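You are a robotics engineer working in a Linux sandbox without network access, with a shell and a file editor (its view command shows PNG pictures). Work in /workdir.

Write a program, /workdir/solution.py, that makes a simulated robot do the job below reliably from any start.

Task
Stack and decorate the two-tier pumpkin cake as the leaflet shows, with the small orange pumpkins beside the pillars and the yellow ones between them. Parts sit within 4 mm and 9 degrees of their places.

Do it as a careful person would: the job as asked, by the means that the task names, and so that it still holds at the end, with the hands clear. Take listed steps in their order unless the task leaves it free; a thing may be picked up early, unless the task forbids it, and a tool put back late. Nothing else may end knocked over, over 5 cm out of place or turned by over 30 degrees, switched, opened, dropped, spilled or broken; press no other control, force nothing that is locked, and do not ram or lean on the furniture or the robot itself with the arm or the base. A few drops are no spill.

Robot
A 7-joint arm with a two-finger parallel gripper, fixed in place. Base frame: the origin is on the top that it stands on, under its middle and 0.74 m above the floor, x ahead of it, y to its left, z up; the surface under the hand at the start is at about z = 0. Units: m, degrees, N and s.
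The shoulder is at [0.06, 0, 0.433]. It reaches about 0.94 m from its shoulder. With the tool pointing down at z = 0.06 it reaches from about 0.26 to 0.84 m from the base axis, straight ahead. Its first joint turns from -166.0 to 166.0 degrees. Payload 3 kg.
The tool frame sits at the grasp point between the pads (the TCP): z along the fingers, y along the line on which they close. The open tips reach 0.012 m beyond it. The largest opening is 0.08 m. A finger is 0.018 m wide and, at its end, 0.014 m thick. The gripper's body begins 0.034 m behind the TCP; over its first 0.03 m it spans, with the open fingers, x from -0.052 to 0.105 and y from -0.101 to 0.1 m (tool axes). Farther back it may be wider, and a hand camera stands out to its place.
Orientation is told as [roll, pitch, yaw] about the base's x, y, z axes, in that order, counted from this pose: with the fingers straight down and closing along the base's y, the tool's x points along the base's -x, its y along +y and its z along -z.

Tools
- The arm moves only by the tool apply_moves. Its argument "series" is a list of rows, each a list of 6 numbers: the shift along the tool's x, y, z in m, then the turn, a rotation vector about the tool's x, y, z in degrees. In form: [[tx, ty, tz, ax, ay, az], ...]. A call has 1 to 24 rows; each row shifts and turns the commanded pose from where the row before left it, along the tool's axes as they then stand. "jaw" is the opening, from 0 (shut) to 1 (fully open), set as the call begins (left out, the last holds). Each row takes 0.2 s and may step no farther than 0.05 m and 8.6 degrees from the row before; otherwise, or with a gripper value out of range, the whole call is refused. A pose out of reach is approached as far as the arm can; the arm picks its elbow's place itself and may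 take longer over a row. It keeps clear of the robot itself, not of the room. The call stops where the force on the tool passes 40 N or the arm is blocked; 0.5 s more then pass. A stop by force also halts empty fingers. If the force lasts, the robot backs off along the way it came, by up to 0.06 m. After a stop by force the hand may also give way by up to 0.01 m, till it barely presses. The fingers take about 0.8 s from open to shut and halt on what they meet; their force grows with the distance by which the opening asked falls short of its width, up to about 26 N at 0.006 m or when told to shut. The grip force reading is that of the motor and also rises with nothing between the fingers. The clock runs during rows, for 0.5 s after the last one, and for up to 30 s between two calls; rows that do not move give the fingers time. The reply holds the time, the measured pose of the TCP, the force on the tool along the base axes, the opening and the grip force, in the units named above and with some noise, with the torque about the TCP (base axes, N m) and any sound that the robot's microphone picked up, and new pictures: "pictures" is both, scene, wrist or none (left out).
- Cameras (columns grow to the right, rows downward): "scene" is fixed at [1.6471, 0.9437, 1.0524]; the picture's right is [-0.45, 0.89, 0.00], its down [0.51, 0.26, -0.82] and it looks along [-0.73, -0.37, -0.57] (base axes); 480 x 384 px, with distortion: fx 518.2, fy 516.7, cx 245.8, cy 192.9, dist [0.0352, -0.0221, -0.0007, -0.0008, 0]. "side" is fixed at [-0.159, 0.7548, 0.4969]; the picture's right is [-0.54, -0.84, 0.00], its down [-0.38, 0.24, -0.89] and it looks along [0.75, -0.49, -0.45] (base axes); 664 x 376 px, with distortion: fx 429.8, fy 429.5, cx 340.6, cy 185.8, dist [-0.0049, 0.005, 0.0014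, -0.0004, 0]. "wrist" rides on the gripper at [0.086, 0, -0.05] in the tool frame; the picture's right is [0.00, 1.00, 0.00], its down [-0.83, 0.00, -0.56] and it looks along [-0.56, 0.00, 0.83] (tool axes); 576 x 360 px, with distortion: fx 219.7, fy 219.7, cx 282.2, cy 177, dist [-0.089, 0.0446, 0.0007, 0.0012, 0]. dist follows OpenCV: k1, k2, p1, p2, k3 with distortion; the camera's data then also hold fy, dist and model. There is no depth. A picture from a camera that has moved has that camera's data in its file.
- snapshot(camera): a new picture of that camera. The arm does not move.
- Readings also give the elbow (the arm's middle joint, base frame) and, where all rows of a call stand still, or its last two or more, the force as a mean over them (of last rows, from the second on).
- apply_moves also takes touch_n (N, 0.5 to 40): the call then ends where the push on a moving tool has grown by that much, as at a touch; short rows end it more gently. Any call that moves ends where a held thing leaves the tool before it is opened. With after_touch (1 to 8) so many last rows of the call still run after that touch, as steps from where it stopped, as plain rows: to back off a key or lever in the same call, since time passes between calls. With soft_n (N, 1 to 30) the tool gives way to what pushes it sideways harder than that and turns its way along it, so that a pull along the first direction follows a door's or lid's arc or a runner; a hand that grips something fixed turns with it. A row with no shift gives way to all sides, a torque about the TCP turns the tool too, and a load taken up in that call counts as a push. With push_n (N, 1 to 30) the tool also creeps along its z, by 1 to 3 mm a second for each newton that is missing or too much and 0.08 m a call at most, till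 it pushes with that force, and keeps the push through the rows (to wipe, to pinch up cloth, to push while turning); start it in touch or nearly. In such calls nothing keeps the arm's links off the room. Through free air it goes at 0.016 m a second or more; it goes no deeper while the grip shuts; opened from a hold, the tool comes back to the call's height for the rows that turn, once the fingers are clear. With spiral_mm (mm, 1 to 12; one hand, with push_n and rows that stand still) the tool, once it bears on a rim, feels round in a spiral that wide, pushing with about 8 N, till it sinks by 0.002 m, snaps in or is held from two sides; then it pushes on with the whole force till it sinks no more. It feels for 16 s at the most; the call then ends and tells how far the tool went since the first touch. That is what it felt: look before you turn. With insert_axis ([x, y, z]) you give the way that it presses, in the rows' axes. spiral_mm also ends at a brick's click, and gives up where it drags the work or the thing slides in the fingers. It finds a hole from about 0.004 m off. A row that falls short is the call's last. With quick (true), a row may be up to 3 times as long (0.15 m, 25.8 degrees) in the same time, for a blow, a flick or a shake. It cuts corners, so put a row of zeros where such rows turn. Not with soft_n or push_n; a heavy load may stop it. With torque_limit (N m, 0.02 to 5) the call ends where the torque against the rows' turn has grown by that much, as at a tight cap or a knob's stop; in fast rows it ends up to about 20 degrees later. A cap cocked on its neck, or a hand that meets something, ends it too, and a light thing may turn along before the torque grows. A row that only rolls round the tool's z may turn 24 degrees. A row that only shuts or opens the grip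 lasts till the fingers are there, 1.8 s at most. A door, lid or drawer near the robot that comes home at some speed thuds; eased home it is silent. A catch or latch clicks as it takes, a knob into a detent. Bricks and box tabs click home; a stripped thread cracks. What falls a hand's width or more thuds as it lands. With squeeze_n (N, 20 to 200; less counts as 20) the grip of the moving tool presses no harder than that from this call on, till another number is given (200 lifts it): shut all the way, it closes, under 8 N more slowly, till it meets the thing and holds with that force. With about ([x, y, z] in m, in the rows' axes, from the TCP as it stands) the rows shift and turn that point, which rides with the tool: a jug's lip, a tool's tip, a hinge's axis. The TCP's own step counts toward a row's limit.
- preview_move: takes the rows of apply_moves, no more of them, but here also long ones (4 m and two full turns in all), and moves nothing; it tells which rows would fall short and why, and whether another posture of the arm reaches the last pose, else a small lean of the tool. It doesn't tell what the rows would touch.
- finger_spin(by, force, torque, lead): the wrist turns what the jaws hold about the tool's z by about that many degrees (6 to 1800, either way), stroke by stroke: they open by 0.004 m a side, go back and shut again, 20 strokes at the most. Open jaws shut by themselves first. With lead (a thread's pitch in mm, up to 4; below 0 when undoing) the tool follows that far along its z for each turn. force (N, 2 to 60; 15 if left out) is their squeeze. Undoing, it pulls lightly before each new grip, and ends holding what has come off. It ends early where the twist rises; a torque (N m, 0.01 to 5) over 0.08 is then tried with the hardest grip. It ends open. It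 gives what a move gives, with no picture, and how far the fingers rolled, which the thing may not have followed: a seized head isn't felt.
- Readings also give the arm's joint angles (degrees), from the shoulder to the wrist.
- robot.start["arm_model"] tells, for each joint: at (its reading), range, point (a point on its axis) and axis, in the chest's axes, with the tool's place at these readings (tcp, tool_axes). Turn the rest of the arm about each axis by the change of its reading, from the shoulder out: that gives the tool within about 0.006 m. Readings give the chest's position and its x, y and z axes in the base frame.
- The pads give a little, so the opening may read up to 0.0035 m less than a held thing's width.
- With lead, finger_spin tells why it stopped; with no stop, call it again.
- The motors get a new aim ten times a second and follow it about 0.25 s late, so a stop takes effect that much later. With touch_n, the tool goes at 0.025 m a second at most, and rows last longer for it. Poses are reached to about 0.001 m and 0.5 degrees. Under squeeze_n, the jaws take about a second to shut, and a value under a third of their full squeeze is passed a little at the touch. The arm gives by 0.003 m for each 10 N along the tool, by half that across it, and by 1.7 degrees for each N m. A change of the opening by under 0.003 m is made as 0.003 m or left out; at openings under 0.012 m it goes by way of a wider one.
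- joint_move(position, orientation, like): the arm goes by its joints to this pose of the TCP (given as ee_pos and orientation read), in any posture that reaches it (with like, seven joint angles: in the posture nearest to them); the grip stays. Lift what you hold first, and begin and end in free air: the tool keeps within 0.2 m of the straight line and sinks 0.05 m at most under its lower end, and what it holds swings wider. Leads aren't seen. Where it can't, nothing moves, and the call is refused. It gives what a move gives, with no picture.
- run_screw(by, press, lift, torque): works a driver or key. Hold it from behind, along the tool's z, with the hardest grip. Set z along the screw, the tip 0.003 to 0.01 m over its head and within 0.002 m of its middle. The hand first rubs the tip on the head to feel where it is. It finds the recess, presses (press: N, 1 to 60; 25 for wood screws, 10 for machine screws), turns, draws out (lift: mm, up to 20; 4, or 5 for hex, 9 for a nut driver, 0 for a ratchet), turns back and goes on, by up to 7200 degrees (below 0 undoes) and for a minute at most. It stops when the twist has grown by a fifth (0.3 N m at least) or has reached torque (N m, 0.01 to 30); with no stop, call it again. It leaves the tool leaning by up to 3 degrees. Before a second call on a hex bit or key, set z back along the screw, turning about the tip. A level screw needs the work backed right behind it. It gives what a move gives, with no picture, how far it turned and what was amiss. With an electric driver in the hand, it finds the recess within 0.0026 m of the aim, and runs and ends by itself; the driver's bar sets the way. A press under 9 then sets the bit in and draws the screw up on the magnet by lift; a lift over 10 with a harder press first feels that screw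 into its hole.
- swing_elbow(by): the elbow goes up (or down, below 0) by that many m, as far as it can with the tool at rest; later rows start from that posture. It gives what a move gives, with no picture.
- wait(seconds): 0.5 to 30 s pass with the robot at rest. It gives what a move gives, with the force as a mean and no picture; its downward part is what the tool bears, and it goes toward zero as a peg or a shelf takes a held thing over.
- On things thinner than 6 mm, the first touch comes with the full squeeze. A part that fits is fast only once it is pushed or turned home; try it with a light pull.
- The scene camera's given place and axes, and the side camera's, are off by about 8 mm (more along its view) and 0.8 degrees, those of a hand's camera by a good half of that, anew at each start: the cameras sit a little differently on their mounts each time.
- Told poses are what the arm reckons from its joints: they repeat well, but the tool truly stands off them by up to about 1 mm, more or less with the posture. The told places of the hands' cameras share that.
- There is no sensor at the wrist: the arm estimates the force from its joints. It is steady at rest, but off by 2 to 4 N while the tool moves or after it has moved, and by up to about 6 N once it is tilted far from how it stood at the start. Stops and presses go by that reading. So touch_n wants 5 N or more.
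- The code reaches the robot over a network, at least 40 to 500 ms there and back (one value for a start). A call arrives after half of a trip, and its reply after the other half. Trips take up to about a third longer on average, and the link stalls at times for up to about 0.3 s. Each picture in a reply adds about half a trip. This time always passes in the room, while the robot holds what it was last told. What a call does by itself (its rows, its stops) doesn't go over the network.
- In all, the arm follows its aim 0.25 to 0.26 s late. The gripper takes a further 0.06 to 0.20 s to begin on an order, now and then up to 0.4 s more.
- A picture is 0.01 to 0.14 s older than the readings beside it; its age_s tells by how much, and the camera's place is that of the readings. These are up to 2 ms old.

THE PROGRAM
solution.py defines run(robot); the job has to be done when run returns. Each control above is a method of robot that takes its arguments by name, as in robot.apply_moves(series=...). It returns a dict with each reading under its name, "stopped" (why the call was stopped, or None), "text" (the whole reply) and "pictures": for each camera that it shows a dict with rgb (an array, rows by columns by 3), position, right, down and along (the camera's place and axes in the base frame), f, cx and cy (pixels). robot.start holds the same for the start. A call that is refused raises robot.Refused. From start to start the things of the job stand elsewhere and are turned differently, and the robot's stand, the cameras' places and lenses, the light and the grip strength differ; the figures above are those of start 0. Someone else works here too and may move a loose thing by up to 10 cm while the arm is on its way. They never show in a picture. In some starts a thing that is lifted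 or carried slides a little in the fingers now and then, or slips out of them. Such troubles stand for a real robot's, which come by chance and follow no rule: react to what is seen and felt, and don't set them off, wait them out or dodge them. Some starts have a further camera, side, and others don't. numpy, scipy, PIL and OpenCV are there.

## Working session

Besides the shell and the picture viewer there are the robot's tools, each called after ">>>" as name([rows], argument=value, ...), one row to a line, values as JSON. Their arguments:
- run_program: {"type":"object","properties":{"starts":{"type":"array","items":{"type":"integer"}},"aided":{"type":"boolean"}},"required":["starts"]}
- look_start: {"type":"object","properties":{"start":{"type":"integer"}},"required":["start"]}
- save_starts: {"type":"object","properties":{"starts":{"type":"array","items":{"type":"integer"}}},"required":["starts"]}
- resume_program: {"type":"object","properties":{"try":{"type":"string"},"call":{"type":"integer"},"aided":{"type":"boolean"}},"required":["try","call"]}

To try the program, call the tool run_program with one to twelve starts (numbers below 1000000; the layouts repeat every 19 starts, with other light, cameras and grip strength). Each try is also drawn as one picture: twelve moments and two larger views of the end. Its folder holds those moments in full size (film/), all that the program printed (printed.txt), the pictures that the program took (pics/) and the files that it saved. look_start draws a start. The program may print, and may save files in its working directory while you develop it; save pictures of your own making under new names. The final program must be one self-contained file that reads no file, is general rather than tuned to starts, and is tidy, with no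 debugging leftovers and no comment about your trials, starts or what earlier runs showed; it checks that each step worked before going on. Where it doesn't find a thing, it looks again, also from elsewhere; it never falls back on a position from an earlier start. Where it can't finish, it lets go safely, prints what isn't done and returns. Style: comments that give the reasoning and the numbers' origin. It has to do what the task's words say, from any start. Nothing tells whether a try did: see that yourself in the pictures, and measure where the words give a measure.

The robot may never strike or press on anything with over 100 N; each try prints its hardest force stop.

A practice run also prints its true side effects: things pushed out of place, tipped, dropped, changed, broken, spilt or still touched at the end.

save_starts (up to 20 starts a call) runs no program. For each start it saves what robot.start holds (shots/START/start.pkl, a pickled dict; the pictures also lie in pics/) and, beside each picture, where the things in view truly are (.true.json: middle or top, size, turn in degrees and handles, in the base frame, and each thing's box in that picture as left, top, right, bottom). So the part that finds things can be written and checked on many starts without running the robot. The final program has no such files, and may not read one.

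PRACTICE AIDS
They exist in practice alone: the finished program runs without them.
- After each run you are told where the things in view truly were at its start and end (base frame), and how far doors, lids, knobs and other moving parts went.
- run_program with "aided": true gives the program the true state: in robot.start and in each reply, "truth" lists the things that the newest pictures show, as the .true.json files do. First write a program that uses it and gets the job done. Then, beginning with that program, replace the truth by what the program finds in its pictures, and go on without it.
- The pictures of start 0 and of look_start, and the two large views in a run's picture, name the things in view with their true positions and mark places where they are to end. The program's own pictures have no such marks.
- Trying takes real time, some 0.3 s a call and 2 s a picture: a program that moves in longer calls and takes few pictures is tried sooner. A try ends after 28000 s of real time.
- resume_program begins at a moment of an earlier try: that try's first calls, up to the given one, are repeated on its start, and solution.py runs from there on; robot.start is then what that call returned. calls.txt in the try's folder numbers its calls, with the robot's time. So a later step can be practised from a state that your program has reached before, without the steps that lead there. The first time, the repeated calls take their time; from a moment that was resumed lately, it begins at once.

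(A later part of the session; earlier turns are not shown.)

```bash
cd /workdir; cat src/p1_arm.py src/p0_kit.py src/p2_plan.py
```

```text
"""Stacks and decorates the two-tier pumpkin cake, in the leaflet's order.

Lengths are in m, angles in degrees, forces in N; places are in the base frame, table at z = 0.
Sizes of the kit and of the hand are fixed; every place is found anew in the pictures.
"""
import itertools
from collections import namedtuple

import cv2
import numpy as np
from scipy.ndimage import gaussian_filter1d, map_coordinates
from scipy.optimize import least_squares
from scipy.spatial.transform import Rotation

UP = np.array([0.0, 0.0, 1.0])
FINGERS_DOWN = np.diag([-1.0, 1.0, -1.0])   # the tool's axes at orientation [0, 0, 0]
FULL_OPENING = 0.08


class Trouble(Exception):
    """A step did not work; the caller looks again and retries, or gives up."""


# ---------------------------------------------------------------------------------- geometry

def heading(azimuth):
    return np.array([np.cos(np.radians(azimuth)), np.sin(np.radians(azimuth)), 0.0])


def azimuth_of(v):
    return np.degrees(np.arctan2(v[1], v[0]))


def wrap(angle, period=360.0):
    return (angle + period / 2) % period - period / 2


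def at_height(point, z):
    return np.array([point[0], point[1], z])


def apart(a, b):
    """Distance seen from above."""
    return np.hypot(a[0] - b[0], a[1] - b[1])


def unit(v):
    return v / np.linalg.norm(v, axis=-1, keepdims=True)


def turned(axis, angle):
    return Rotation.from_euler(axis, angle, degrees=True).as_matrix()


def leaning(yaw, lean):
    """Tool axes with level jaws and the fingers tipped by `lean` from straight down toward `yaw`."""
    return turned('z', yaw) @ turned('y', -lean) @ FINGERS_DOWN


def sideways(azimuth, pitch):
    """Tool axes with one finger above the other, coming from `azimuth`, `pitch` below level."""
    out, s, c = heading(azimuth), np.sin(np.radians(pitch)), np.cos(np.radians(pitch))
    y, z = c * UP - s * out, -c * out - s * UP
    return np.stack([np.cross(y, z), y, z], axis=1)


# --------------------------------------------------------------------------------------- arm

class Kinematics:
    """The arm as robot.start describes it; used to pick postures and to check their paths."""

    def __init__(self, start):
        model, axes = start['arm_model'], np.array(start['chest axes']).T
        origin = np.array(start['chest position'])
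        self.q0 = np.array(model['at'])
        self.low, self.high = np.array(model['range']).T
        self.points = np.array(model['point']) @ axes.T + origin
        self.axes = unit(np.array(model['axis']) @ axes.T)
        self.tcp = axes @ model['tcp'] + origin
        self.tool = Rotation.from_matrix(axes @ np.array(model['tool_axes']).T).as_matrix()

    def forward(self, q):
        """The tool's place and axes, and each joint's point and axis."""
        turns = Rotation.from_rotvec(self.axes * np.radians(q - self.q0)[:, None]).as_matrix()
        R, shift = np.eye(3), np.zeros(3)
        points, axes = np.empty((7, 3)), np.empty((7, 3))
        for i in range(7):
            points[i], axes[i] = R @ self.points[i] + shift, R @ self.axes[i]
            R = R @ turns[i]
            shift = points[i] - R @ self.points[i]
        return R @ self.tcp + shift, R @ self.tool, points, axes

    def inverse(self, p, R, seed):
        """Damped least squares; the spare joint keeps the elbow up and the joints off their ends."""
        q = np.array(seed, float)
        for i in range(60):
            place, tool, points, axes = self.forward(q)
            error = np.r_[p - place, 0.3 * Rotation.from_matrix(R @ tool.T).as_rotvec()]
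            if i > 14 and np.linalg.norm(error) < 2e-4:
                return q
            jacobian = np.vstack([np.cross(axes, place - points).T, 0.3 * axes.T])
            inverse = jacobian.T @ np.linalg.inv(jacobian @ jacobian.T + 1e-4 * np.eye(6))
            wish = 0.5 * (np.exp((self.low - q) / 8) - np.exp((q - self.high) / 8))
            wish[2] -= 0.8 * np.radians(q[2])
            change = inverse @ error + (i < 14) * (wish - inverse @ (jacobian @ wish))
            change *= min(1.0, 0.3 / (np.abs(change).max() + 1e-9))
            q = np.clip(q + np.degrees(change), self.low + 1, self.high - 1)
        return None

    def seeds(self, p, R):
        """First guesses: the arm turned toward the point, the wrist straight or bent either way."""
        toward = azimuth_of(p - self.points[0])
        if abs(R[2, 1]) > 0.7:
            left = np.sign(wrap(azimuth_of(R[:, 2]) - toward))
            return [np.array([toward - 10 * left, 50, 0, 100, 90 * left, 60, -90 + 35 * left])]
        roll = (toward - azimuth_of(R[:, 1]) + 90 + 225) % 360 - 225
        return [np.array([toward, 20, 0, 125, 0, 45, roll])]

    def margin(self, q):
        return min((q - self.low).min(), (self.high - q).min())


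class Arm:
    """The robot's calls, with poses in the base frame."""

    def __init__(self, robot):
        self.robot, self.reply = robot, robot.start
        self.aim = self.p, self.R       # the commanded pose, from which the rows count
        self.trim = np.zeros(3)         # what has to be added to an aim for the tool to get there

    p = property(lambda self: np.array(self.reply['ee_pos']))
    R = property(lambda self: turned('xyz', self.reply['orientation']) @ FINGERS_DOWN)
    q = property(lambda self: np.array(self.reply['joint angles']))
    force = property(lambda self: np.array(self.reply['contact_force']))
    width = property(lambda self: self.reply['grip_width'])
    squeeze = property(lambda self: self.reply['grip_force'])

    def _rows(self, p, R, step, turn):
        p0, R0 = self.aim
        spin = Rotation.from_matrix(R0.T @ R).as_rotvec()
        count = max(1, int(np.ceil(max(np.linalg.norm(p - p0) / step,
                                       np.degrees(np.linalg.norm(spin)) / turn))))
        frames = [R0 @ Rotation.from_rotvec(spin * i / count).as_matrix() for i in range(count)]
        return [np.r_[frame.T @ (p - p0) / count, np.degrees(spin) / count].tolist() for frame in frames]

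    def move(self, p, R, step=0.02, turn=6.0, rest=0, **options):
        """Goes straight to the pose, `step` per 0.2 s; returns why it was stopped, or None."""
        rows = self._rows(p + self.trim, R, step, turn) + [[0.0] * 6] * rest
        for first in range(0, len(rows), 24):
            self.reply = self.robot.apply_moves(series=rows[first:first + 24], **options)
            if self.reply['stopped']:
                self.aim, self.trim = (self.p, self.R), np.zeros(3)
                return self.reply['stopped']
        self.aim = p + self.trim, R
        return None

    def align(self, p, R, point=np.zeros(3)):
        """Goes to the pose and takes out what `point` (tool axes) is still off by, if over 0.4 mm."""
        stopped = self.move(p, R, step=0.006)
        for _ in range(2):
            error = p + R @ point - (self.p + self.R @ point)
            if stopped or np.linalg.norm(error) < 0.0004:
                break
            self.trim = self.trim + np.clip(error, -0.005, 0.005)
            stopped = self.move(p, R)
        return stopped

    def swing(self, p, R, q):
        """Goes by the joints to the pose, in the posture nearest to q."""
        angles = Rotation.from_matrix(R @ FINGERS_DOWN).as_euler('xyz', degrees=True)
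        self.reply = self.robot.joint_move(position=p.tolist(), orientation=angles.tolist(), like=q.tolist())
        self.aim = (self.p, self.R) if self.reply['stopped'] else (p, R)
        self.trim = np.zeros(3)
        return self.reply['stopped']

    def stay(self, rows=1, **options):
        self.reply = self.robot.apply_moves(series=[[0.0] * 6] * rows, **options)
        if self.reply['stopped']:
            self.aim, self.trim = (self.p, self.R), np.zeros(3)

    def jaws(self, opening, **options):
        self.stay(3, jaw=float(np.clip(opening / FULL_OPENING, 0, 1)), **options)

    def wait(self, seconds):
        self.reply = self.robot.wait(seconds=seconds)

    def picture(self):
        """A still row first: a picture is up to 0.14 s older than the pose that comes with it."""
        self.stay(pictures='wrist')
        return self.reply['pictures']['wrist']


# ----------------------------------------------------------------------------------- the kit

BOARD_TOP = 0.012
CAKE_TOP, CAKE_RADIUS = 0.078, 0.103                  # the large tier, with its piped edge
PILLAR_RING, PUMPKIN_RING = 0.045, 0.081              # the circles that its holes lie on
PILLAR_HOLE, PICK_HOLE, PILLAR_MOUTH, STICK_HOLE = 0.0082, 0.0029, 0.005, 0.0045    # radii
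PILLAR_TOP = 0.127
PEDESTAL_TOP, PEDESTAL_RADIUS = 0.052, 0.03
PLATE_RADIUS, PLATE_THICKNESS, PEG_LENGTH = 0.068, 0.004, 0.012
TIER_RADIUS, TIER_HEIGHT = 0.047, 0.054               # the small tier, from the plate's underside
TIER_TOP = PILLAR_TOP + TIER_HEIGHT
SPONGE_HEIGHTS = (0.013, 0.024, 0.026, 0.028, 0.030, 0.042, 0.044)
CREAM_EDGES = ((0.016, 1), (0.0214, -1), (0.0333, 1), (0.0387, -1))     # height; +1: the cream is above
TIER_BOARD = ((-0.115, -0.1), (0.185, 0.1))           # corners, from the pedestal, x toward the pillars
LEAFLET_SIZE, LEAFLET_LEAN, LEAFLET_TOP = np.array([0.42, 0.308]), 30.5, 0.27    # the tallest thing

# A part that stands upright in a holder and goes upright into a hole. foot, top, holder (its rim)
# and grip (the TCP) are heights while it is in the holder; `sunk` is how deep it goes into its hole.
# The grip is as high as still holds well, so that the finger tips stay off the icing. Leans: pillars
# stand at the edge of the reach, so the fingers point outward; for pumpkins the hand leans away
# from the pillars and the camera looks down on the hole; the stick stands close under the robot's
# plate and is taken almost from the side, with the pads' front half (`short`).
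Kind = namedtuple('Kind', 'name radius foot top holder grip short sunk opening leans')
PILLAR = Kind('pillar', 0.008, 0.012, 0.127, 0.027, 0.118, 0.0, 0.066, 0.036, (15, 25, 35))
ORANGE = Kind('orange pumpkin', 0.0125, 0.014, 0.058, 0.034, 0.0505, 0.0, 0.020, 0.040, (-15, -22))
YELLOW = ORANGE._replace(name='yellow pumpkin')
LARGE = Kind('large pumpkin', 0.022, 0.014, 0.068, 0.034, 0.056, 0.0, 0.020, 0.060, (-15, -25, -35))
STICK = Kind('cinnamon stick', 0.004, 0.012, 0.052, 0.027, 0.0435, 0.004, 0.014, 0.020, (-40, -48, -55, -62))

# A hole in the large tier: the part that it takes, its circle and its azimuth from a pillar's hole.
Place = namedtuple('Place', 'kind ring angle')
PLACES = [Place(kind, ring, angle + offset)
          for kind, ring, offset in ((PILLAR, PILLAR_RING, 0), (ORANGE, PUMPKIN_RING, 0), (YELLOW, PUMPKIN_RING, 60))
          for angle in (0, 120, 240)]
TOPPINGS = [Place(LARGE, 0, 0), Place(STICK, 0, 0)]     # on the small tier, one in the other

Pose = namedtuple('Pose', 'middle yaw')


def seated_top(kind, height):
    """The height of a part's top when it stands in a hole whose rim is at `height`."""
    return height - kind.sunk + kind.top - kind.foot


class Disc(Pose):
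    """The large tier; yaw is the azimuth of a pillar's hole."""

    def hole(self, place):
        return at_height(self.middle + place.ring * heading(self.yaw + place.angle), CAKE_TOP)


# ---------------------------------------------------------------------------- keeping clear

def shell(low, high, radius=0.0, pitch=0.012):
    """Balls (x, y, z, radius) over the faces of a box."""
    ticks = [np.linspace(a, b, int(np.ceil((b - a) / pitch)) + 1) for a, b in zip(low, high)]
    grid = np.stack(np.meshgrid(*ticks), axis=-1).reshape(-1, 3)
    grid = grid[(np.isclose(grid, low) | np.isclose(grid, high)).any(axis=1)]
    return np.c_[grid, np.full(len(grid), radius)]


# The hand in the tool's axes, from the robot's data and its pictures.
HAND = np.vstack([
    shell([-0.012, -0.092, -0.094], [0.012, 0.092, -0.046], 0.010, 0.016),      # body, front
    shell([-0.020, -0.092, -0.094], [0.020, 0.092, -0.070], 0.011, 0.020),      # body, back
    shell([-0.048, -0.016, -0.075], [-0.030, 0.016, -0.039], 0.004, 0.018),     # box opposite the camera
    shell([0.030, -0.004, -0.076], [0.074, 0.004, -0.054], 0.005),              # camera's bracket
    shell([0.076, -0.013, -0.078], [0.104, 0.013, -0.042], 0.004, 0.014),       # camera
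    [[0, 0, z, 0.047] for z in (-0.125, -0.15, -0.18, -0.21, -0.245)],          # flange and wrist
    [[-0.035, -0.035, -0.127, 0.026], [-0.05, -0.05, -0.125, 0.026]],           # the wrist's bump
    [[0, y, -0.112, 0.012] for y in (0.05, 0.07, 0.09)]])                       # cable
FINGER = np.vstack([shell([-0.008, 0.001, -0.006], [0.008, 0.013, 0.011], 0.001, 0.006),
                    shell([-0.0085, 0.009, -0.018], [0.0085, 0.017, -0.012], 0.002, 0.009),
                    shell([-0.0085, 0.012, -0.034], [0.0085, 0.024, -0.025], 0.002, 0.009)])

# The black plate that carries the robot overhangs the table; its post stands at the back left.
STAND = (np.array([-0.022, 0.0475, 0.0845]), np.eye(3), np.array([0.168, 0.1675, 0.0155]))
STAND_POST = (-0.15, 0.17, 0.04, 0.0, 1.0)


def hand_balls(opening):
    finger = FINGER + [0, opening / 2, 0, 0]
    return np.vstack([HAND, finger, finger * [1, -1, 1, 1]])


def posed(balls, p, R):
    return np.c_[balls[:, :3] @ R.T + p, balls[:, 3]]


def forearm_balls(points, axes):
    """The wrist joints, the plate along the forearm's side and the forearm."""
    wrist, along, side = points[4], axes[4], axes[5]
    balls = [(0, 0, 0.055), (0, 0.04, 0.056), (0, 0.078, 0.055), (0.05, 0.09, 0.04), (0.1, 0.08, 0.04),
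             (0.15, 0.06, 0.045), (0.19, 0.02, 0.06), (0.24, 0, 0.06), (0.3, 0, 0.06)]
    return np.array([[*(wrist - back * along + out * side), r] for back, out, r in balls]
                    + [[*(wrist + 0.045 * unit(points[6] - wrist)), 0.055]])


class Obstacles:
    """Upright drums (x, y, radius, bottom, top) and boxes (middle, axes, half sizes) over a floor."""

    def __init__(self, drums=(), boxes=(), floor=0.0):
        self.drums = np.array([STAND_POST, *drums], float)
        self.boxes, self.floor = [STAND, *boxes], floor

    def gap(self, balls):
        x, y, z, r = balls.T[:, :, None]
        cx, cy, radius, bottom, top = self.drums.T
        side, above = np.hypot(x - cx, y - cy) - radius, np.maximum(z - top, bottom - z)
        gaps = [(np.hypot(side.clip(0), above.clip(0)) + np.maximum(side, above).clip(None, 0) - r).min(),
                (z - r).min() - self.floor]
        for middle, axes, half in self.boxes:
            out = np.abs((balls[:, :3] - middle) @ axes) - half
            gaps.append((np.linalg.norm(out.clip(0), axis=1) + out.max(axis=1).clip(None, 0) - r[:, 0]).min())
        return min(gaps)


# One way of doing something: the tool's poses on it and the balls that ride with the tool at each.
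Way = namedtuple('Way', 'cost poses balls note q', defaults=(None, None))


class Planner:
    """Chooses among ways by their room to spare, and finds joint paths between them."""

    AMPLE = 0.012       # more room than this is no better: places are known to a few mm

    def __init__(self, arm):
        self.arm, self.kin = arm, Kinematics(arm.robot.start)

    def sound(self, q):
        """The room behind the robot is unseen, so the elbow stays over the base or ahead of it."""
        return q is not None and self.kin.margin(q) > 4 and q[1] > -10 and abs(q[2]) < 35

    def posture(self, p, R, seed=None):
        for start in self.kin.seeds(p, R) if seed is None else [seed]:
            q = self.kin.inverse(p, R, start)
            if self.sound(q):
                return q
        return None

    def arm_gap(self, q, obstacles):
        return obstacles.gap(forearm_balls(*self.kin.forward(q)[2:]))

    def best(self, ways, obstacles, least=0.001):
        """The cheapest way in reach, with its first posture; None if there is none."""
        ranked = []
        for way in ways:
            gap = self.AMPLE
            for (p, R), balls in zip(way.poses, way.balls):
                gap = min(gap, obstacles.gap(posed(balls, p, R)))
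                if gap < least:
                    break
            else:
                ranked.append(way._replace(cost=way.cost + 2 * (1 - gap / self.AMPLE) ** 2))
        best = None
        for way in sorted(ranked, key=lambda w: w.cost):
            if best and way.cost >= best.cost:
                break
            postures = []
            for p, R in way.poses:
                q = self.posture(p, R, postures[-1] if postures else None)
                if q is None or self.arm_gap(q, obstacles) < least + 0.003:
                    break
                postures.append(q)
            else:
                cramped = max(0.0, 1 - min(map(self.kin.margin, postures)) / 20)
                room = min(self.arm_gap(q, obstacles) for q in postures)
                cost = (way.cost + 0.5 * cramped ** 2 + 2 * max(0.0, 1 - room / (2 * self.AMPLE)) ** 2
                        + np.abs(postures[0] - self.arm.q).max() / 1500 + abs(postures[0][2]) / 150
                        + max(0.0, 20 - min(abs(q[5]) for q in postures)) / 100)
                if not best or cost < best.cost:
                    best = way._replace(cost=cost, q=postures[0])
        return best

    def gap_at(self, q, balls, obstacles):
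        p, R, points, axes = self.kin.forward(q)
        return obstacles.gap(np.vstack([posed(balls, p, R), forearm_balls(points, axes)]))

    def leg_is_free(self, qa, qb, balls, obstacles):
        """Joints move evenly; 20 mm of room is asked for, or nearly as much as the ends have."""
        need = min(0.02, min(self.gap_at(q, balls, obstacles) for q in (qa, qb)) - 0.002)
        steps = np.linspace(qa, qb, int(np.abs(qb - qa).max() / 3) + 6)
        return all(self.gap_at(q, balls, obstacles) >= need for q in steps[1:-1])

    def route(self, p, R, q, balls, obstacles):
        """Stops on the way to a pose: direct if free, else over ever higher points above both ends."""
        arm = self.arm

        def raised(place, tool, posture, z):
            if z < place[2] + 0.01:
                return []
            for out in (0.0, 0.05, 0.1, -0.05):
                via = at_height(place + out * heading(azimuth_of(place)), z)
                lifted = self.posture(via, tool, posture)
                if lifted is not None and self.gap_at(lifted, balls, obstacles) > 0.015:
                    return [(via, tool, lifted)]
            return []

        top = max(arm.p[2], p[2])
        for z in (0.0, top, top + 0.04, top + 0.08, top + 0.13, top + 0.19):
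            stops = raised(arm.p, arm.R, arm.q, z) + raised(p, R, q, z) + [(p, R, q)]
            postures = [arm.q] + [stop[2] for stop in stops]
            if all(self.leg_is_free(a, b, balls, obstacles) for a, b in zip(postures, postures[1:])):
                return stops
        raise Trouble('no free path for the arm')

    def swing(self, p, R, q, splits=2):
        """A joint move that the robot refuses as too wide is made in halves."""
        try:
            return self.arm.swing(p, R, q)
        except self.arm.robot.Refused as refusal:
            if not splits:
                raise Trouble(f'the arm refused a move ({refusal})')
        half = (self.arm.q + q) / 2
        return self.swing(*self.kin.forward(half)[:2], half, splits - 1) or self.swing(p, R, q, splits - 1)

    def travel(self, way, obstacles, balls=None):
        """Goes to the way's first pose; returns why it was stopped, or None."""
        balls = way.balls[0] if balls is None else balls
        for p, R, q in self.route(*way.poses[0], way.q, balls, obstacles):
            stopped = self.swing(p, R, q)
            if stopped:
                return stopped
        return None
```

```bash
cd /workdir; cat src/p4_job.py src/p5_run.py
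```

```text
# ------------------------------------------------------------------- ways of doing each thing

CAMERA = np.array([0.087, 0.0, -0.05])                                      # in the tool's axes
CAMERA_AXES = np.array([[0, 1, 0], [-0.83, 0, -0.56], [-0.56, 0, 0.83]]).T  # right, down, along
GAZE = 23       # from the fingers to the middle of the picture's part above them

Grip = namedtuple('Grip', 'kind tip axis')  # a held part's lower end and its axis, in the tool's axes


def part_balls(grip):
    kind = grip.kind
    if kind in (PILLAR, STICK):
        stations = [(h, kind.radius) for h in np.linspace(kind.radius, kind.top - kind.foot - kind.radius, 12)]
    else:
        stations = [(0.002, 0.002), (0.01, 0.002), ((kind.holder + kind.top) / 2 - kind.foot, kind.radius)]
    return np.array([[*(grip.tip + h * grip.axis), r] for h, r in stations])


def finger_balls(opening):
    """Each finger with its mount, a little enlarged: what has to be left out of a picture."""
    finger = np.vstack([FINGER, [[x, y, -0.046, 0.003] for x in (-0.009, 0.009) for y in (0.014, 0.03)]])
    finger = finger + [0, opening / 2, 0, 0.0015]
    return [finger, finger * [1, -1, 1, 1]]


def sight_balls(target):
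    """Points on the line from the camera to `target` (tool axes), which must not be hidden."""
    way = CAMERA - target
    lengths = np.arange(0.02, np.linalg.norm(way), 0.01)
    return np.c_[target + lengths[:, None] * unit(way), np.zeros(len(lengths))]


def way_out(R):
    """Straight up; backward along the fingers where they lie nearly level under something."""
    return UP if R[2, 2] < -0.8 else -R[:, 2]


class Table:
    """Where the things are, as last seen."""

    def __init__(self):
        self.cake = self.leaflet = None
        self.board = None       # the tier board: its pedestal, and the azimuth of the pillars' end
        self.tier = None        # the small tier's middle while it stands on the pedestal
        self.patches = []       # the two blue boards, as points
        self.waiting = []       # (kind, place) of the parts in their holders
        self.holders = []       # (kind, place) of the emptied holders
        self.filled = set()     # the PLACES that are done
        self.stacked = []       # (radius, top) of the small tier and of what stands on it

    def hole(self, place):
        if place.ring:
            return self.cake.hole(place)
        return at_height(self.cake.middle, self.stacked[(LARGE, STICK).index(place.kind)][1])

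    def drums(self):
        """The cake so far."""
        drums = [(*self.cake.middle[:2], CAKE_RADIUS, 0, CAKE_TOP)]
        drums += [(*self.hole(p)[:2], p.kind.radius, 0, seated_top(p.kind, CAKE_TOP)) for p in self.filled if p.ring]
        if self.stacked:
            drums.append((*self.cake.middle[:2], PLATE_RADIUS, 0, PILLAR_TOP + PLATE_THICKNESS))
        return drums + [(*self.cake.middle[:2], radius, 0, top) for radius, top in self.stacked]

    def obstacles(self, skip=None, sink=None, floor=BOARD_TOP):
        """`skip`: a spot whose things are left out. `sink`: the height of a top that a part goes into."""
        drums = [(*p[:2], kind.radius, 0, kind.top) for kind, p in self.waiting]
        drums += [(*p[:2], 0.012 if kind is PILLAR else 0.009, 0, kind.holder) for kind, p in self.holders]
        if self.board:
            drums.append((*self.board.middle[:2], PEDESTAL_RADIUS, 0, PEDESTAL_TOP))
        if self.tier is not None:
            drums += [(*self.tier[:2], PLATE_RADIUS, 0, PEDESTAL_TOP + PLATE_THICKNESS),
                      (*self.tier[:2], TIER_RADIUS, 0, PEDESTAL_TOP + TIER_HEIGHT)]
        drums = [d for d in drums if skip is None or apart(d, skip) > 0.02]
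        if self.cake:
            drums += [(*d[:4], d[4] - 0.03 * (d[4] == sink)) for d in self.drums()]
        if not self.leaflet:
            return Obstacles(drums, floor=LEAFLET_TOP)
        axes, half = turned('z', self.leaflet.yaw) @ turned('y', LEAFLET_LEAN), np.array([0.03, *LEAFLET_SIZE / 2])
        return Obstacles(drums, [(self.leaflet.middle + axes @ (half * [1, 0, 1]), axes, half)], floor)


def view_ways(points, distance, slants, balls, earlier=(), toward=None):
    """Poses that show the points above the fingers, looking at one of the `slants` from straight down."""
    for (rank, slant), yaw in itertools.product(enumerate(slants), range(0, 360, 15)):
        R = leaning(yaw, slant - GAZE)
        camera = points.mean(axis=0) - distance * leaning(yaw, slant)[:, 2]
        right, down, ahead = ((points - camera) @ R @ CAMERA_AXES).T
        outside = (np.abs(right) > 1.15 * ahead) | (down < -0.75 * ahead) | (down > 0.27 * ahead)
        again = sum(np.linalg.norm(camera - c) < 0.3 * distance for c in earlier)
        astray = 0.0 if toward is None else abs(wrap(yaw - toward)) / 60
        yield Way(3 * outside.mean() + 0.1 * rank + again + astray, [(camera - R @ CAMERA, R)], [balls])


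def pick_ways(kind, spot):
    """Look from 6 cm back, slide in along the fingers, lift clear of the holder, and leave."""
    spread, shut = hand_balls(kind.opening), hand_balls(2 * kind.radius)
    for (rank, lean), yaw in itertools.product(enumerate(kind.leans), range(0, 360, 15 if kind is not STICK else 6)):
        R = leaning(yaw, lean)
        fingers = R[:, 2]
        grasp = at_height(spot, kind.grip) - kind.short * fingers
        grip = Grip(kind, R.T @ (at_height(spot, kind.foot) - grasp), R.T @ UP)
        lifted = grasp + (kind.holder - kind.foot + 0.002) * UP
        sight = sight_balls(R.T @ (at_height(spot, kind.top) - grasp) + [0, 0, 0.06])
        poses = [grasp - 0.06 * fingers, grasp - 0.025 * fingers, grasp, lifted, lifted + 0.05 * way_out(R)]
        balls = [np.vstack([spread, sight]), spread, spread, shut, np.vstack([shut, part_balls(grip)])]
        yield Way(0.1 * rank, [(p, R) for p in poses], balls, grip)


def set_ways(grip, hole):
    """Look from a little way out, come over the hole, sink the part, open; the part's axis is upright."""
    kind = grip.kind
    lean = np.degrees(np.arctan2(-grip.axis[0], -grip.axis[2]))
    holding, spread = np.vstack([hand_balls(2 * kind.radius), part_balls(grip)]), hand_balls(kind.opening - 0.004)
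    for yaw in range(0, 360, 10):
        R = leaning(yaw, lean)
        over = hole - R @ grip.tip
        look = over + 0.008 * UP + (0.03 * UP if lean > 0 else -0.05 * R[:, 2])    # the part mustn't hide the hole
        poses = [look, over + 0.008 * UP, over - kind.sunk * UP]
        balls = [np.vstack([holding, sight_balls(R.T @ (hole - look))]), holding, spread]
        yield Way(0.0, [(p, R) for p in poses], balls)


# The small tier is wider than the jaws open and its plate is too thin to carry it in a pinch, so it
# is taken as a sandwich: one finger under the plate, the other on the icing. The hand is 0.2 m tall
# this way round and can only get under the plate pitched by 29 degrees; the lower finger then tips
# the tier on its pedestal. Each stage is (distance of the lower pad's heel from the pedestal's axis,
# its height, the hand's pitch). The tip stops 3 mm short of the pedestal, and the last stage is such
# that the tier lies parallel to the fingers when the upper pad arrives, else that pad levers it out.
HEEL = np.array([0.0, -FULL_OPENING / 2, -0.005])
SCOOP = [(0.097, 0.066, 36), (0.077, 0.0505, 34), (0.065, 0.0495, 31), (0.056, 0.0495, 29),
         (0.050, 0.0515, 27.5), (0.0495, 0.058, 22), (0.047, 0.060, 19.5)]
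LIFT = [(0.008, 17), (0.03, 14), (0.13, 14)]    # (rise, pitch) with the tier in the grip
# The upper pad only gets wholly onto the icing if the tier overhangs toward the hand. Its pegs
# stand 11 mm off the pedestal, so this much is free.
OVERHANG = 0.008
SANDWICH = 0.045       # the opening at which the cake pushes back with about 6 N; 7 N would dent it

# The tier in that grip, in the tool's axes: the middle of its underside and its axis, and the
# hand's azimuth from a peg.
HeldTier = namedtuple('HeldTier', 'middle axis offset')
WELL_HELD = HeldTier(np.array([0.0, -TIER_HEIGHT / 2, 0.041]), np.array([0.0, 1.0, 0.0]), 60.0)


def tier_balls(held):
    """The plate's rim, the circle of the pegs' tips and the cake."""
    forward = unit(np.cross([1, 0, 0], held.axis))
    rim = circle(1, 0, 24) @ [np.cross(held.axis, forward), forward, held.axis]
    return np.vstack([np.c_[held.middle + radius * rim + rise * held.axis, np.full(len(rim), ball)]
                      for radius, rise, ball in ((0.064, 0.002, 0.004), (0.042, -0.006, 0.006), (0.03, 0.034, 0.018))])


def heel_pose(middle, azimuth, reach, height, pitch):
    """The pose of the open hand whose lower pad's heel is `reach` from the axis through `middle`."""
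    R = sideways(azimuth, pitch)
    return at_height(middle + reach * heading(azimuth), height) - R @ HEEL, R


def scoop_poses(middle, azimuth):
    """From above, under the plate, and up again."""
    poses = [heel_pose(middle, azimuth, *stage) for stage in SCOOP]
    lifted = [(poses[-1][0] + rise * UP, sideways(azimuth, pitch)) for rise, pitch in LIFT]
    return [(poses[0][0] + 0.1 * UP, poses[0][1])] + poses + lifted


PUSH_OPENING = 0.016


def push_ways(middle, goal):
    """Two finger tips, a little apart so that it doesn't turn, slide the tier by its upper edge.

    The hand leans over the tier, as its far side is out of the upright hand's reach.
    """
    ahead = unit(at_height(goal - middle, 0))
    for (rank, lean), flip in itertools.product(enumerate((12, 20, 28)), (0, 1)):
        R = leaning(azimuth_of(ahead) + 180 * flip, (2 * flip - 1) * lean)
        flank = 0.0083 * np.sign(R[2, 0]) * R[:, 0]     # half a finger's width, less what the gap swallows
        end = at_height(goal - TIER_RADIUS * ahead, PEDESTAL_TOP + TIER_HEIGHT) + flank
        behind = end - (apart(goal, middle) + 0.009) * ahead
        poses = [behind + 0.05 * UP, behind, end, end - 0.008 * ahead, behind + 0.05 * UP]
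        yield Way(0.2 * rank, [(p, R) for p in poses], [HAND] * len(poses))


# The tier comes down tilted, far peg first, as the hand has to pitch by this much to pass the pumpkins.
SEATING_PITCH = 19.5
# (rise, shift toward the hand) of that peg's root over its pillar's mouth; it comes down on its own slant.
LOWER = [(0.06, 0.0), (0.016, -0.004), (0.009, -0.003), (0.003, -0.001)]
# Opened, the lower finger lets the near pegs down into their pillars. Its heel follows the plate's
# arc, so as not to drag it: (shift outward, height, pitch). Then it leaves between plate and pumpkin.
SINK = [(0.001, 0.143, 23.5), (0.0015, 0.136, 27.5), (0.002, 0.129, 30.5), (0.003, 0.1235, 33)]
LEAVE = [(0.06, 0.1235, 27), (0.085, 0.1245, 22), (0.12, 0.137, 22), (0.15, 0.2, 22)]


def stack_poses(held, cake, pillar):
    """`pillar`: the azimuth of the one that takes the far peg."""
    far = wrap(held.offset - 180, 120) + 180
    toward = np.array([np.sin(np.radians(far)), 0, -np.cos(np.radians(far))])
    peg = held.middle + PILLAR_RING * unit(toward - (toward @ held.axis) * held.axis)
    R, out = sideways(pillar + far, SEATING_PITCH), heading(pillar + far)
    seated = at_height(cake.middle + PILLAR_RING * heading(pillar), PILLAR_TOP) - R @ peg
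    poses = [(seated + rise * UP + shift * out, R) for rise, shift in LOWER]
    heel = poses[-1][0] + R @ HEEL
    axis = heel - (heel - cake.middle) @ out * out
    return (poses + [heel_pose(heel, pillar + far, *stage) for stage in SINK]
            + [heel_pose(axis, pillar + far, *stage) for stage in LEAVE])


def carry_poses(first, last, height):
    """Stops between two poses, close enough for joint moves to keep the tier level."""
    start = azimuth_of(-first[1][:, 2])
    turn = wrap(azimuth_of(-last[1][:, 2]) - start)
    return [(at_height(first[0] + share * (last[0] - first[0]), height), sideways(start + share * turn, LIFT[-1][1]))
            for share in np.linspace(0, 1, int(abs(turn) / 25) + 3)]


Journey = namedtuple('Journey', 'azimuth offset pillar height')


def tier_ways(board, cake):
    """The whole journey at once, as the wrist must not flip on it.

    The pegs can't be seen; they lie 60 and 180 degrees from the board's long axis. Midway between
    two of them the tier tips straight; from nearer to one it tends to roll off sideways.
    """
    spread, holding = hand_balls(FULL_OPENING), np.vstack([hand_balls(SANDWICH), tier_balls(WELL_HELD)])
    upper = HAND[HAND[:, 1] > -0.05]    # at the pillars, the lower end passes the cake alike from all sides
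    for side, off in itertools.product((0, 120, 240), (0, -3, 3, -6, 6, -9, 9, -12, 12, -16, 16, -20, 20)):
        azimuth, held = board.yaw + side + off, WELL_HELD._replace(offset=60 + off)
        taking = scoop_poses(board.middle, azimuth)
        for pillar, height in itertools.product(cake.yaw + np.array([0, 120, 240]), (0.24, 0.3)):
            seating = stack_poses(held, cake, pillar)
            carry = carry_poses(taking[-1], seating[0], height)
            balls = ([spread] * (1 + len(SCOOP)) + [holding] * (len(LIFT) + len(carry) + 1)
                     + [upper] * (len(seating) - 1))
            yield Way(abs(off) / 5 + height, taking + carry + seating, balls, Journey(azimuth, held.offset, pillar, height))


# ----------------------------------------------------------------------------------- the job

class Job:
    ATTEMPTS = 4        # at each step

    def __init__(self, robot):
        self.robot, self.arm, self.table = robot, Arm(robot), Table()
        self.planner = Planner(self.arm)
        self.mount, self.calibrated = np.zeros(6), False
        self.held = None        # a Grip or a HeldTier
        self.origin = None      # how the held thing was taken: (poses, index of the grasp, opening)

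    # ------------------------------------------------------------------------------ moving

    def load(self):
        if self.held is None:
            return []
        return [part_balls(self.held) if isinstance(self.held, Grip) else tier_balls(self.held)]

    def check_hold(self):
        """A hard part keeps the jaws apart (the pads give by up to 5 mm); the soft tier pushes back."""
        if isinstance(self.held, Grip):
            holding = -0.006 < self.arm.width - 2 * self.held.kind.radius < 0.003
        else:
            holding = self.held is None or self.arm.squeeze > 2
        if not holding:
            self.held = None
            raise Trouble('the thing is not in the fingers')

    def follow(self, motion):
        """A stop for a lost thing also comes when it has only slid; then the move goes on."""
        for _ in range(3):
            stopped = motion()
            self.check_hold()
            if not stopped:
                return
            if 'left the tool' not in stopped:
                break
        raise Trouble(f'the arm was stopped ({stopped})')

    def go(self, p, R, **options):
        self.follow(lambda: self.arm.move(p, R, **options))

    def plan(self, ways, obstacles, what, least=0.001):
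        way = self.planner.best(ways, obstacles, least)
< truncated lines 284-392 >
...tch[::7] + 0.09 * UP])
            view = self.look_at(points, 0.3, (15, 5, -15, 28), earlier, hidden=cake)
            poses = on_blue(view, grid(patch.mean(axis=0), 0.2, 0.003))
            for shape, count in ((PILLAR, 3), (LARGE, 1), (ORANGE, 6), (STICK, 1)):
                for kind, spot in find_parts(view, shape, poses, count):
                    if all(apart(spot, other) > 0.03 for _, other in table.waiting):
                        table.waiting.append((kind, spot))
            if table.tier is None and not table.stacked:
                table.tier = find_tier(view, patch.mean(axis=0), 0.15)
                if table.tier is not None:
                    table.board = find_board(view, table.tier) or table.board
            if not self.missing() and (table.stacked or table.tier is not None and table.board):
                return

    def survey(self):
        view = self.overview()
        if self.calibrated:
            self.locate_cake()
        else:
            self.calibrate()
            view.remount(self.mount)
            self.table.leaflet = find_leaflet(view, self.table.cake.middle, self.table.leaflet) or self.table.leaflet
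        self.look_at_boards()

    # ------------------------------------------------------------------- the upright parts

    def pick(self, kind):
        table, arm = self.table, self.arm
        options = [(self.planner.best(pick_ways(kind, spot), table.obstacles(skip=spot)), spot)
                   for other, spot in table.waiting if other is kind]
        if not any(way for way, _ in options):
            raise Trouble(f'no {kind.name} was found within reach')
        way, spot = min((option for option in options if option[0]), key=lambda option: option[0].cost)
        arm.jaws(kind.opening)
        self.travel(way)
        # Measured again from the very posture that takes it, so that the arm's own errors cancel.
        found = find_parts(self.view(), kind, grid(spot, 0.006, 0.003), 1)
        if not found or found[0][0] is not kind or apart(found[0][1], spot) > 0.006:
            raise Trouble(f'the {kind.name} is not where it was')
        poses = [(p + found[0][1] - spot, R) for p, R in way.poses]
        self.go(*poses[1])
        self.go(*poses[2], step=0.008)
        arm.jaws(0.0, squeeze_n=20 if kind is STICK else 200)       # the full squeeze cracks cinnamon
        table.waiting = [entry for entry in table.waiting if entry[1] is not spot]
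        table.holders.append((kind, spot))
        self.held, self.origin = way.note, (poses, 2, kind.opening)
        self.check_hold()
        self.go(*poses[3], step=0.006)
        self.go(*poses[4])

    def sight_hole(self, view, place):
        """The hole as this picture has it; one that doesn't show is inferred from the nearest marks."""
        table = self.table
        hole = table.hole(place)
        if not place.ring:
            return find_hole(view, hole, PICK_HOLE if place.kind is LARGE else STICK_HOLE, 0.005)
        marks = sight_marks(view, table.cake, table.filled)
        if place in marks or not marks:
            return marks.get(place)
        return hole + np.average([at_height(p - table.hole(other), 0) for other, p in marks.items()], axis=0,
                                 weights=[(apart(p, hole) + 0.02) ** -2 for p in marks.values()])

    def come_over(self, place):
        """Brings the held part to its hole; returns the hole and the tool's axes."""
        table, confirmed = self.table, False
        for _ in range(3):
            expected = table.hole(place)
            way = self.plan(set_ways(self.held, expected), table.obstacles(sink=expected[2]), 'the hole')
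            self.travel(way)
            hole = self.sight_hole(self.view(), place)
            if hole is not None or confirmed:
                return expected if hole is None else hole, way.poses[0][1]
            self.locate_cake()
            confirmed = apart(table.hole(place), expected) < 0.003
        raise Trouble('the hole was not found')

    def enters(self, over, R):
        """Sinks the tip 8 mm, feeling at rest after each step, as the force is unsteady on the move.

        A tip beside the hole meets about 1.5 N for each mm, so these steps end under the 7 N that dent.
        """
        arm = self.arm
        self.go(over + 0.002 * UP, R, step=0.004, rest=2)
        force, sag = arm.force[2], arm.p[2] - over[2] - 0.002
        for depth in (0.001, 0.0022, 0.0036, 0.0055, 0.008):
            self.go(over - depth * UP, R, rest=2)
            if arm.force[2] - force > 3.2 or arm.p[2] - (over[2] - depth) - sag > 0.0015:
                self.go(over + 0.005 * UP, R)
                return False
        return True

    def set_in(self, place):
        table, arm, kind = self.table, self.arm, place.kind
        hole, R = self.come_over(place)
        aim = hole - R @ self.held.tip
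        self.follow(lambda: arm.align(aim + 0.008 * UP, R, self.held.tip))
        # A hole catches a tip from 2 mm off; a ring of tries that far apart covers 4 mm.
        forward = azimuth_of(np.cross(R[:, 1], UP))
        tries = [aim] + [aim + 0.0025 * heading(forward + angle) for angle in (0, 180, 60, 240, 120, 300)]
        over = next((p for p in tries if self.enters(p, R)), None)
        if over is None:
            raise Trouble(f'the {kind.name} did not go into its hole')
        # The fit is loose, so the part settles by itself; the last 3.5 mm are spare for one that has slid.
        arm.move(over - (kind.sunk - 0.0035) * UP, R, step=0.005, touch_n=6)
        self.check_hold()
        if over[2] - arm.p[2] < kind.sunk - 0.009:
            self.go(over + 0.008 * UP, R, step=0.005)
            raise Trouble(f'the {kind.name} stuck in its hole')
        self.held = None
        arm.jaws(kind.opening - 0.004 * (kind is not STICK))
        table.filled.add(place)
        if not place.ring:
            table.stacked.append((kind.radius, seated_top(kind, hole[2])))
        self.go(arm.aim[0] - 0.03 * R[:, 2], R, step=0.01)
        self.go(arm.aim[0] + 0.03 * UP, R)
        earlier = []
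        if not (stands_in(self.view(), kind, hole) or any(
                stands_in(self.look_at(hole + circle(0.04, 0.02), 0.2, (30, 40), earlier), kind, hole) for _ in range(3))):
            table.filled.remove(place)
            del table.stacked[len(table.stacked) - (not place.ring):]
            raise Trouble(f'the {kind.name} does not stand in its hole')

    def add_part(self, place):
        if self.held is None:
            self.pick(place.kind)
        self.set_in(place)

    # ---------------------------------------------------------------------- the small tier

    def measure_tier(self):
        """The tier and its board in one picture, so that the one is known well against the other."""
        table, earlier = self.table, []
        for _ in range(3):
            points = table.board.middle + board_edges(0.01, 3)[0] @ turned('z', table.board.yaw).T
            view = self.look_at(points, 0.3, (10, 0, 25), earlier)
            tier, board = find_tier(view, table.board.middle, 0.03), find_board(view, table.board.middle)
            if tier is not None and board:
                table.tier, table.board = tier, board
                return
        raise Trouble('the small tier is not on its pedestal')

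    def overhang_tier(self, azimuth):
        table = self.table
        for _ in range(4):
            goal = table.board.middle + OVERHANG * heading(azimuth)
            if apart(table.tier, goal) < 0.002:
                return
            way = self.plan(push_ways(table.tier, goal), table.obstacles(), 'the small tier')
            self.arm.jaws(PUSH_OPENING)
            self.travel(way)
            self.follow(lambda: self.arm.align(*way.poses[1]))
            self.go(*way.poses[2], step=0.002)
            for pose in way.poses[3:]:
                self.go(*pose)
            self.arm.jaws(FULL_OPENING)
            self.measure_tier()
        raise Trouble('the small tier did not slide to the edge of its pedestal')

    def sight_held_tier(self):
        """Measures the tier in the grip; returns a view of what lies beyond it."""
        arm, picture = self.arm, self.arm.picture()
        self.check_hold()
        view = View(picture, self.mount, [posed(balls, arm.p, arm.R) for balls in finger_balls(arm.width)])
        fit = fit_tier(view, arm.p + arm.R @ self.held.middle, arm.R @ self.held.axis, squashed=0.16)
        if fit is None:
            raise Trouble('the small tier sits badly in the grip')
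        self.held = self.held._replace(middle=arm.R.T @ (fit[0] - arm.p), axis=arm.R.T @ fit[1])
        # Farther out than 47 mm the pad is on the cake's rounded edge, and it works its way out.
        if self.held.middle[2] > 0.047 or self.held.axis[1] < np.cos(np.radians(6)):
            raise Trouble('the small tier sits badly in the grip')
        return View(picture, self.mount, [posed(balls, arm.p, arm.R) for balls in finger_balls(arm.width) + self.load()])

    def scoop_tier(self):
        """Brings the lower finger under the plate; returns the journey and the poses of the pickup."""
        table, arm = self.table, self.arm
        arm.jaws(FULL_OPENING, squeeze_n=200)
        self.measure_tier()
        # The hand's model is generous at its lower end, which has to come within a hair of the table.
        obstacles = table.obstacles(skip=table.board.middle, floor=-0.01)
        way = self.plan(tier_ways(table.board, table.cake), obstacles, 'the small tier', least=0.0005)
        azimuth = way.note.azimuth
        self.overhang_tier(azimuth)
        self.travel(way)
        self.follow(lambda: arm.align(*scoop_poses(table.board.middle, azimuth)[1]))
        fit = fit_tier(self.view(), at_height(table.tier, PEDESTAL_TOP), UP)
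        if fit is None:
            raise Trouble('the small tier is not where it was')
        # Sideways the hand lines up with the tier; ahead it is the pedestal that limits it.
        overhang = (table.tier - table.board.middle) @ heading(azimuth)
        poses = scoop_poses(fit[0] - overhang * heading(azimuth), azimuth)
        for pose in poses[2:5]:
            self.go(*pose, step=0.004)
        for pose in poses[5:len(SCOOP)]:
            self.go(*pose, step=0.002, turn=1.0)
        return way.note, poses

    def close_on_tier(self, pose):
        """The jaws start to close slowly with the last step, and meet the cake once the arm is at rest."""
        self.go(*pose, jaw=SANDWICH / FULL_OPENING, squeeze_n=20)
        self.arm.wait(1.5)

    def take_tier(self):
        journey, poses = self.scoop_tier()
        self.close_on_tier(poses[len(SCOOP)])
        self.held, self.origin = WELL_HELD._replace(offset=journey.offset), (poses, len(SCOOP), FULL_OPENING)
        self.table.tier = None
        for pose in poses[len(SCOOP) + 1:-1]:
            self.go(*pose, step=0.003, turn=1.5)
        self.sight_held_tier()
        self.go(*poses[-1], step=0.01)
        return journey

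    def carry_tier(self, pose, height):
        for p, R in carry_poses((self.arm.p, self.arm.R), pose, height) + [pose]:
            q = self.planner.posture(p, R, self.arm.q)
            if q is None:
                raise Trouble('there is no free way for the small tier')
            self.follow(lambda: self.planner.swing(p, R, q))

    def seat_tier(self, journey):
        table, arm = self.table, self.arm
        self.carry_tier(stack_poses(self.held, table.cake, journey.pillar)[0], journey.height)
        # The tier and the pillars' mouths in one picture: the camera's errors are the same for both.
        mouths = sight_marks(self.sight_held_tier(), table.cake, table.filled)
        if len(mouths) < 2:
            raise Trouble('the pillars are not where they were')
        shift = at_height(np.mean([p - table.hole(place) for place, p in mouths.items()], axis=0), 0)
        cake = table.cake._replace(middle=table.cake.middle + shift)
        poses = stack_poses(self.held, cake, journey.pillar)
        self.follow(lambda: arm.align(*poses[1]))
        for pose in poses[2:len(LOWER)]:
            self.go(*pose, step=0.002)
        self.held = None
        arm.jaws(FULL_OPENING)
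        table.stacked.append((TIER_RADIUS, TIER_TOP))
        for pose in poses[len(LOWER):-2]:
            self.go(*pose, step=0.003, turn=1.5)
        self.go(*poses[-2], step=0.01)
        fit = fit_tier(self.view(), at_height(cake.middle, PILLAR_TOP), UP)
        self.go(*poses[-1])
        # A peg on a pillar's rim would hold that side 12 mm up, which tilts the tier by 10 degrees.
        if fit is None or np.linalg.norm(fit[0] - at_height(cake.middle, PILLAR_TOP)) > 0.004 or fit[1][2] < np.cos(np.radians(3)):
            raise Trouble('the small tier does not sit on its pillars')

    def stack_tier(self):
        self.locate_cake()
        self.seat_tier(self.take_tier())

    # ---------------------------------------------------------------------------- the whole

    def put_back(self):
        """Takes the held thing back along the way it was taken."""
        poses, grasp, opening = self.origin
        q = self.planner.posture(*poses[-1])
        self.travel(Way(0.0, poses[-1:], None, q=self.arm.q if q is None else q))
        for pose in poses[-2:grasp:-1]:
            self.go(*pose, step=0.006, turn=1.5)
        self.arm.move(*poses[grasp], step=0.003, turn=1.5, touch_n=6)
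        self.held = None
        self.arm.jaws(opening)
        for pose in poses[grasp - 1::-1]:
            self.go(*pose, step=0.005, turn=1.5)

    def attempt(self, step, *arguments):
        """After any trouble, everything is looked at anew: things may have been moved or have fallen."""
        for failures in range(self.ATTEMPTS):
            try:
                if failures:
                    self.back_off()
                    if isinstance(self.held, HeldTier) or self.held and failures == 2:
                        self.put_back()
                if failures or not self.table.patches:
                    self.survey()
                return step(*arguments)
            except Trouble as trouble:
                last = trouble
        raise last

    def give_up(self, trouble):
        try:
            self.back_off()
            if self.held:
                self.put_back()
        except Trouble as further:
            print(f'Could not put the held thing back: {further}.')
        left = [place.kind.name for place in PLACES + TOPPINGS if place not in self.table.filled]
        print(f'Stopped: {trouble}. Not done:', ', '.join(left + ['small tier'] * (not self.table.stacked)))

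    def run(self):
        self.glance()
        try:
            for place in PLACES:
                self.attempt(self.add_part, place)
            self.attempt(self.stack_tier)
            for place in TOPPINGS:
                self.attempt(self.add_part, place)
        except Trouble as trouble:
            self.give_up(trouble)


def run(robot):
    Job(robot).run()
```

```bash
cd /workdir; sed -n 34,160p src/p5_run.py
```

```text
        for _ in range(3):
            stopped = motion()
            self.check_hold()
            if not stopped:
                return
            if 'left the tool' not in stopped:
                break
        raise Trouble(f'the arm was stopped ({stopped})')

    def go(self, p, R, **options):
        self.follow(lambda: self.arm.move(p, R, **options))

    def plan(self, ways, obstacles, what, least=0.001):
        way = self.planner.best(ways, obstacles, least)
        if way is None:
            raise Trouble(f'there is no free way to {what}')
        return way

    def travel(self, way):
        balls = np.vstack([hand_balls(self.arm.width), *self.load()])
        self.follow(lambda: self.planner.travel(way, self.table.obstacles(), balls))

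    def back_off(self):
        """Out from between things after a step has failed; a hand that is high up is clear already."""
        arm = self.arm
        if self.table.obstacles().gap(posed(np.vstack([hand_balls(arm.width), *self.load()]), arm.p, arm.R)) < 0.01:
            arm.move(arm.p + 0.04 * (UP if self.held else way_out(arm.R)), arm.R, step=0.005)

    # ----------------------------------------------------------------------------- looking

    def view(self, hidden=()):
        picture, arm = self.arm.picture(), self.arm
        self.check_hold()
        carried = finger_balls(arm.width) + self.load()
        return View(picture, self.mount, [posed(balls, arm.p, arm.R) for balls in carried] + list(hidden))

    def look_at(self, points, distance, slants, earlier=None, toward=None, hidden=()):
        """Goes where the points are in view, but not to an `earlier` place of the camera."""
        earlier = [] if earlier is None else earlier
        balls = np.vstack([hand_balls(self.arm.width), *self.load()])
        ways = view_ways(points, distance, slants, balls, earlier, toward)
        self.travel(self.plan(ways, self.table.obstacles(), 'look from', least=0.012))
        view = self.view(hidden)
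        earlier.append(view.origin)
        return view

    def glance(self):
        """A first idea of the cake and the leaflet from the fixed camera, good to about 2 cm."""
        view = View(self.robot.start['pictures']['scene'])
        for middle, _, _ in search(view, CAKE_PATTERN, grid([0.3, 0], 0.75, 0.02), 0.02, least=0.7):
            self.table.cake, self.table.leaflet = Disc(middle, 0.0), find_leaflet(view, middle, least=0.55)

    def overview(self):
        """From high up: the cake roughly, the leaflet and the two boards; sweeps the table if need be."""
        table, earlier = self.table, []
        sweep = [0.5 * heading(azimuth) for azimuth in (0, 35, -35, 70, -70)]
        middle = table.cake.middle if table.cake else sweep.pop(0)
        for _ in range(9):
            points = circle(0.25, 0.03)
            if table.leaflet:       # the boards lie left and right of the cake, as the leaflet faces it
                points = points * [0.8, 1.5, 1] @ turned('z', table.leaflet.yaw).T
            view = self.look_at(middle + points, 0.46, (5, 15, -10), earlier)
            found = search(view, CAKE_PATTERN, grid(middle, 0.3, 0.015), 0.015, least=0.6)
            if found:
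                middle = found[0][0]
                table.leaflet = (find_leaflet(view, middle, table.leaflet) or find_leaflet(view, middle)
                                 or table.leaflet)
                table.patches = blue_patches(view, middle)
                if table.leaflet and len(table.patches) == 2:
                    table.cake = Disc(middle, table.cake.yaw if table.cake else 0.0)
                    return view
            elif sweep:
                middle = sweep.pop(0)
        raise Trouble('the cake, the leaflet and the two boards were not all found')

    def calibrate(self):
        """The hand's camera is up to 1 cm off its told place; the cake's holes, seen from four sides, tell how."""
        table, views, cakes = self.table, [], []
        for turn, slant in ((-70, 28), (70, 28), (0, 38), (0, -10), (-35, 10), (35, 10)):
            view = self.look_at(table.cake.middle + circle(0.09, CAKE_TOP), 0.21, (slant,),
                                toward=azimuth_of(table.cake.middle) + turn)
            cake = find_cake(view, table.cake.middle, 0.04, table.filled)
            if cake:
                views, cakes = views + [view], cakes + [cake]
            if len(views) == 4:
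                mount, cake, misfit = calibrate(views, cakes, table.filled)
                if misfit < 1.2:
                    self.mount, self.calibrated, table.cake = mount, True, cake
                    return
                break
        raise Trouble("the cake's holes were not seen in the same places from four sides")

    def locate_cake(self):
        """By its marks; once the small tier covers those, by the topmost hole."""
        table, earlier = self.table, []
        for _ in range(3):
            top = table.stacked[-1][1] if table.stacked else CAKE_TOP
            view = self.look_at(table.cake.middle + circle(0.09, top), 0.23, (5, 18), earlier)
            if table.stacked:
                hole = find_hole(view, at_height(table.cake.middle, top), (PICK_HOLE, STICK_HOLE)[len(table.stacked) > 1], 0.025)
                cake = None if hole is None else table.cake._replace(middle=at_height(hole, 0))
            else:
                cake = find_cake(view, table.cake.middle, 0.12, table.filled)
            if cake:
                table.cake = cake
                return
        raise Trouble('the cake is not where it was')

    def missing(self):
        """The kinds of which fewer are known than the cake still needs."""
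        needed = [place.kind for place in PLACES + TOPPINGS if place not in self.table.filled]
        known = [kind for kind, _ in self.table.waiting] + ([self.held.kind] if isinstance(self.held, Grip) else [])
        return [kind for kind in set(needed) if known.count(kind) < needed.count(kind)]

    def look_at_boards(self):
        """Finds the parts and the small tier; looks from other sides while something is missing."""
        table, earlier = self.table, []
        table.waiting, table.tier = [], None
        # What stands on the cake must not be taken for a part on a board behind it.
        cake = [np.c_[np.vstack([circle(r, z) for z in (0, top)]) + [x, y, 0], np.zeros(24)]
                for x, y, r, _, top in table.drums()]
        for patch in table.patches * 4:
            points = np.vstack([patch[::3], patch[::7] + 0.09 * UP])
            view = self.look_at(points, 0.3, (15, 5, -15, 28), earlier, hidden=cake)
            poses = on_blue(view, grid(patch.mean(axis=0), 0.2, 0.003))
            for shape, count in ((PILLAR, 3), (LARGE, 1), (ORANGE, 6), (STICK, 1)):
                for kind, spot in find_parts(view, shape, poses, count):
```

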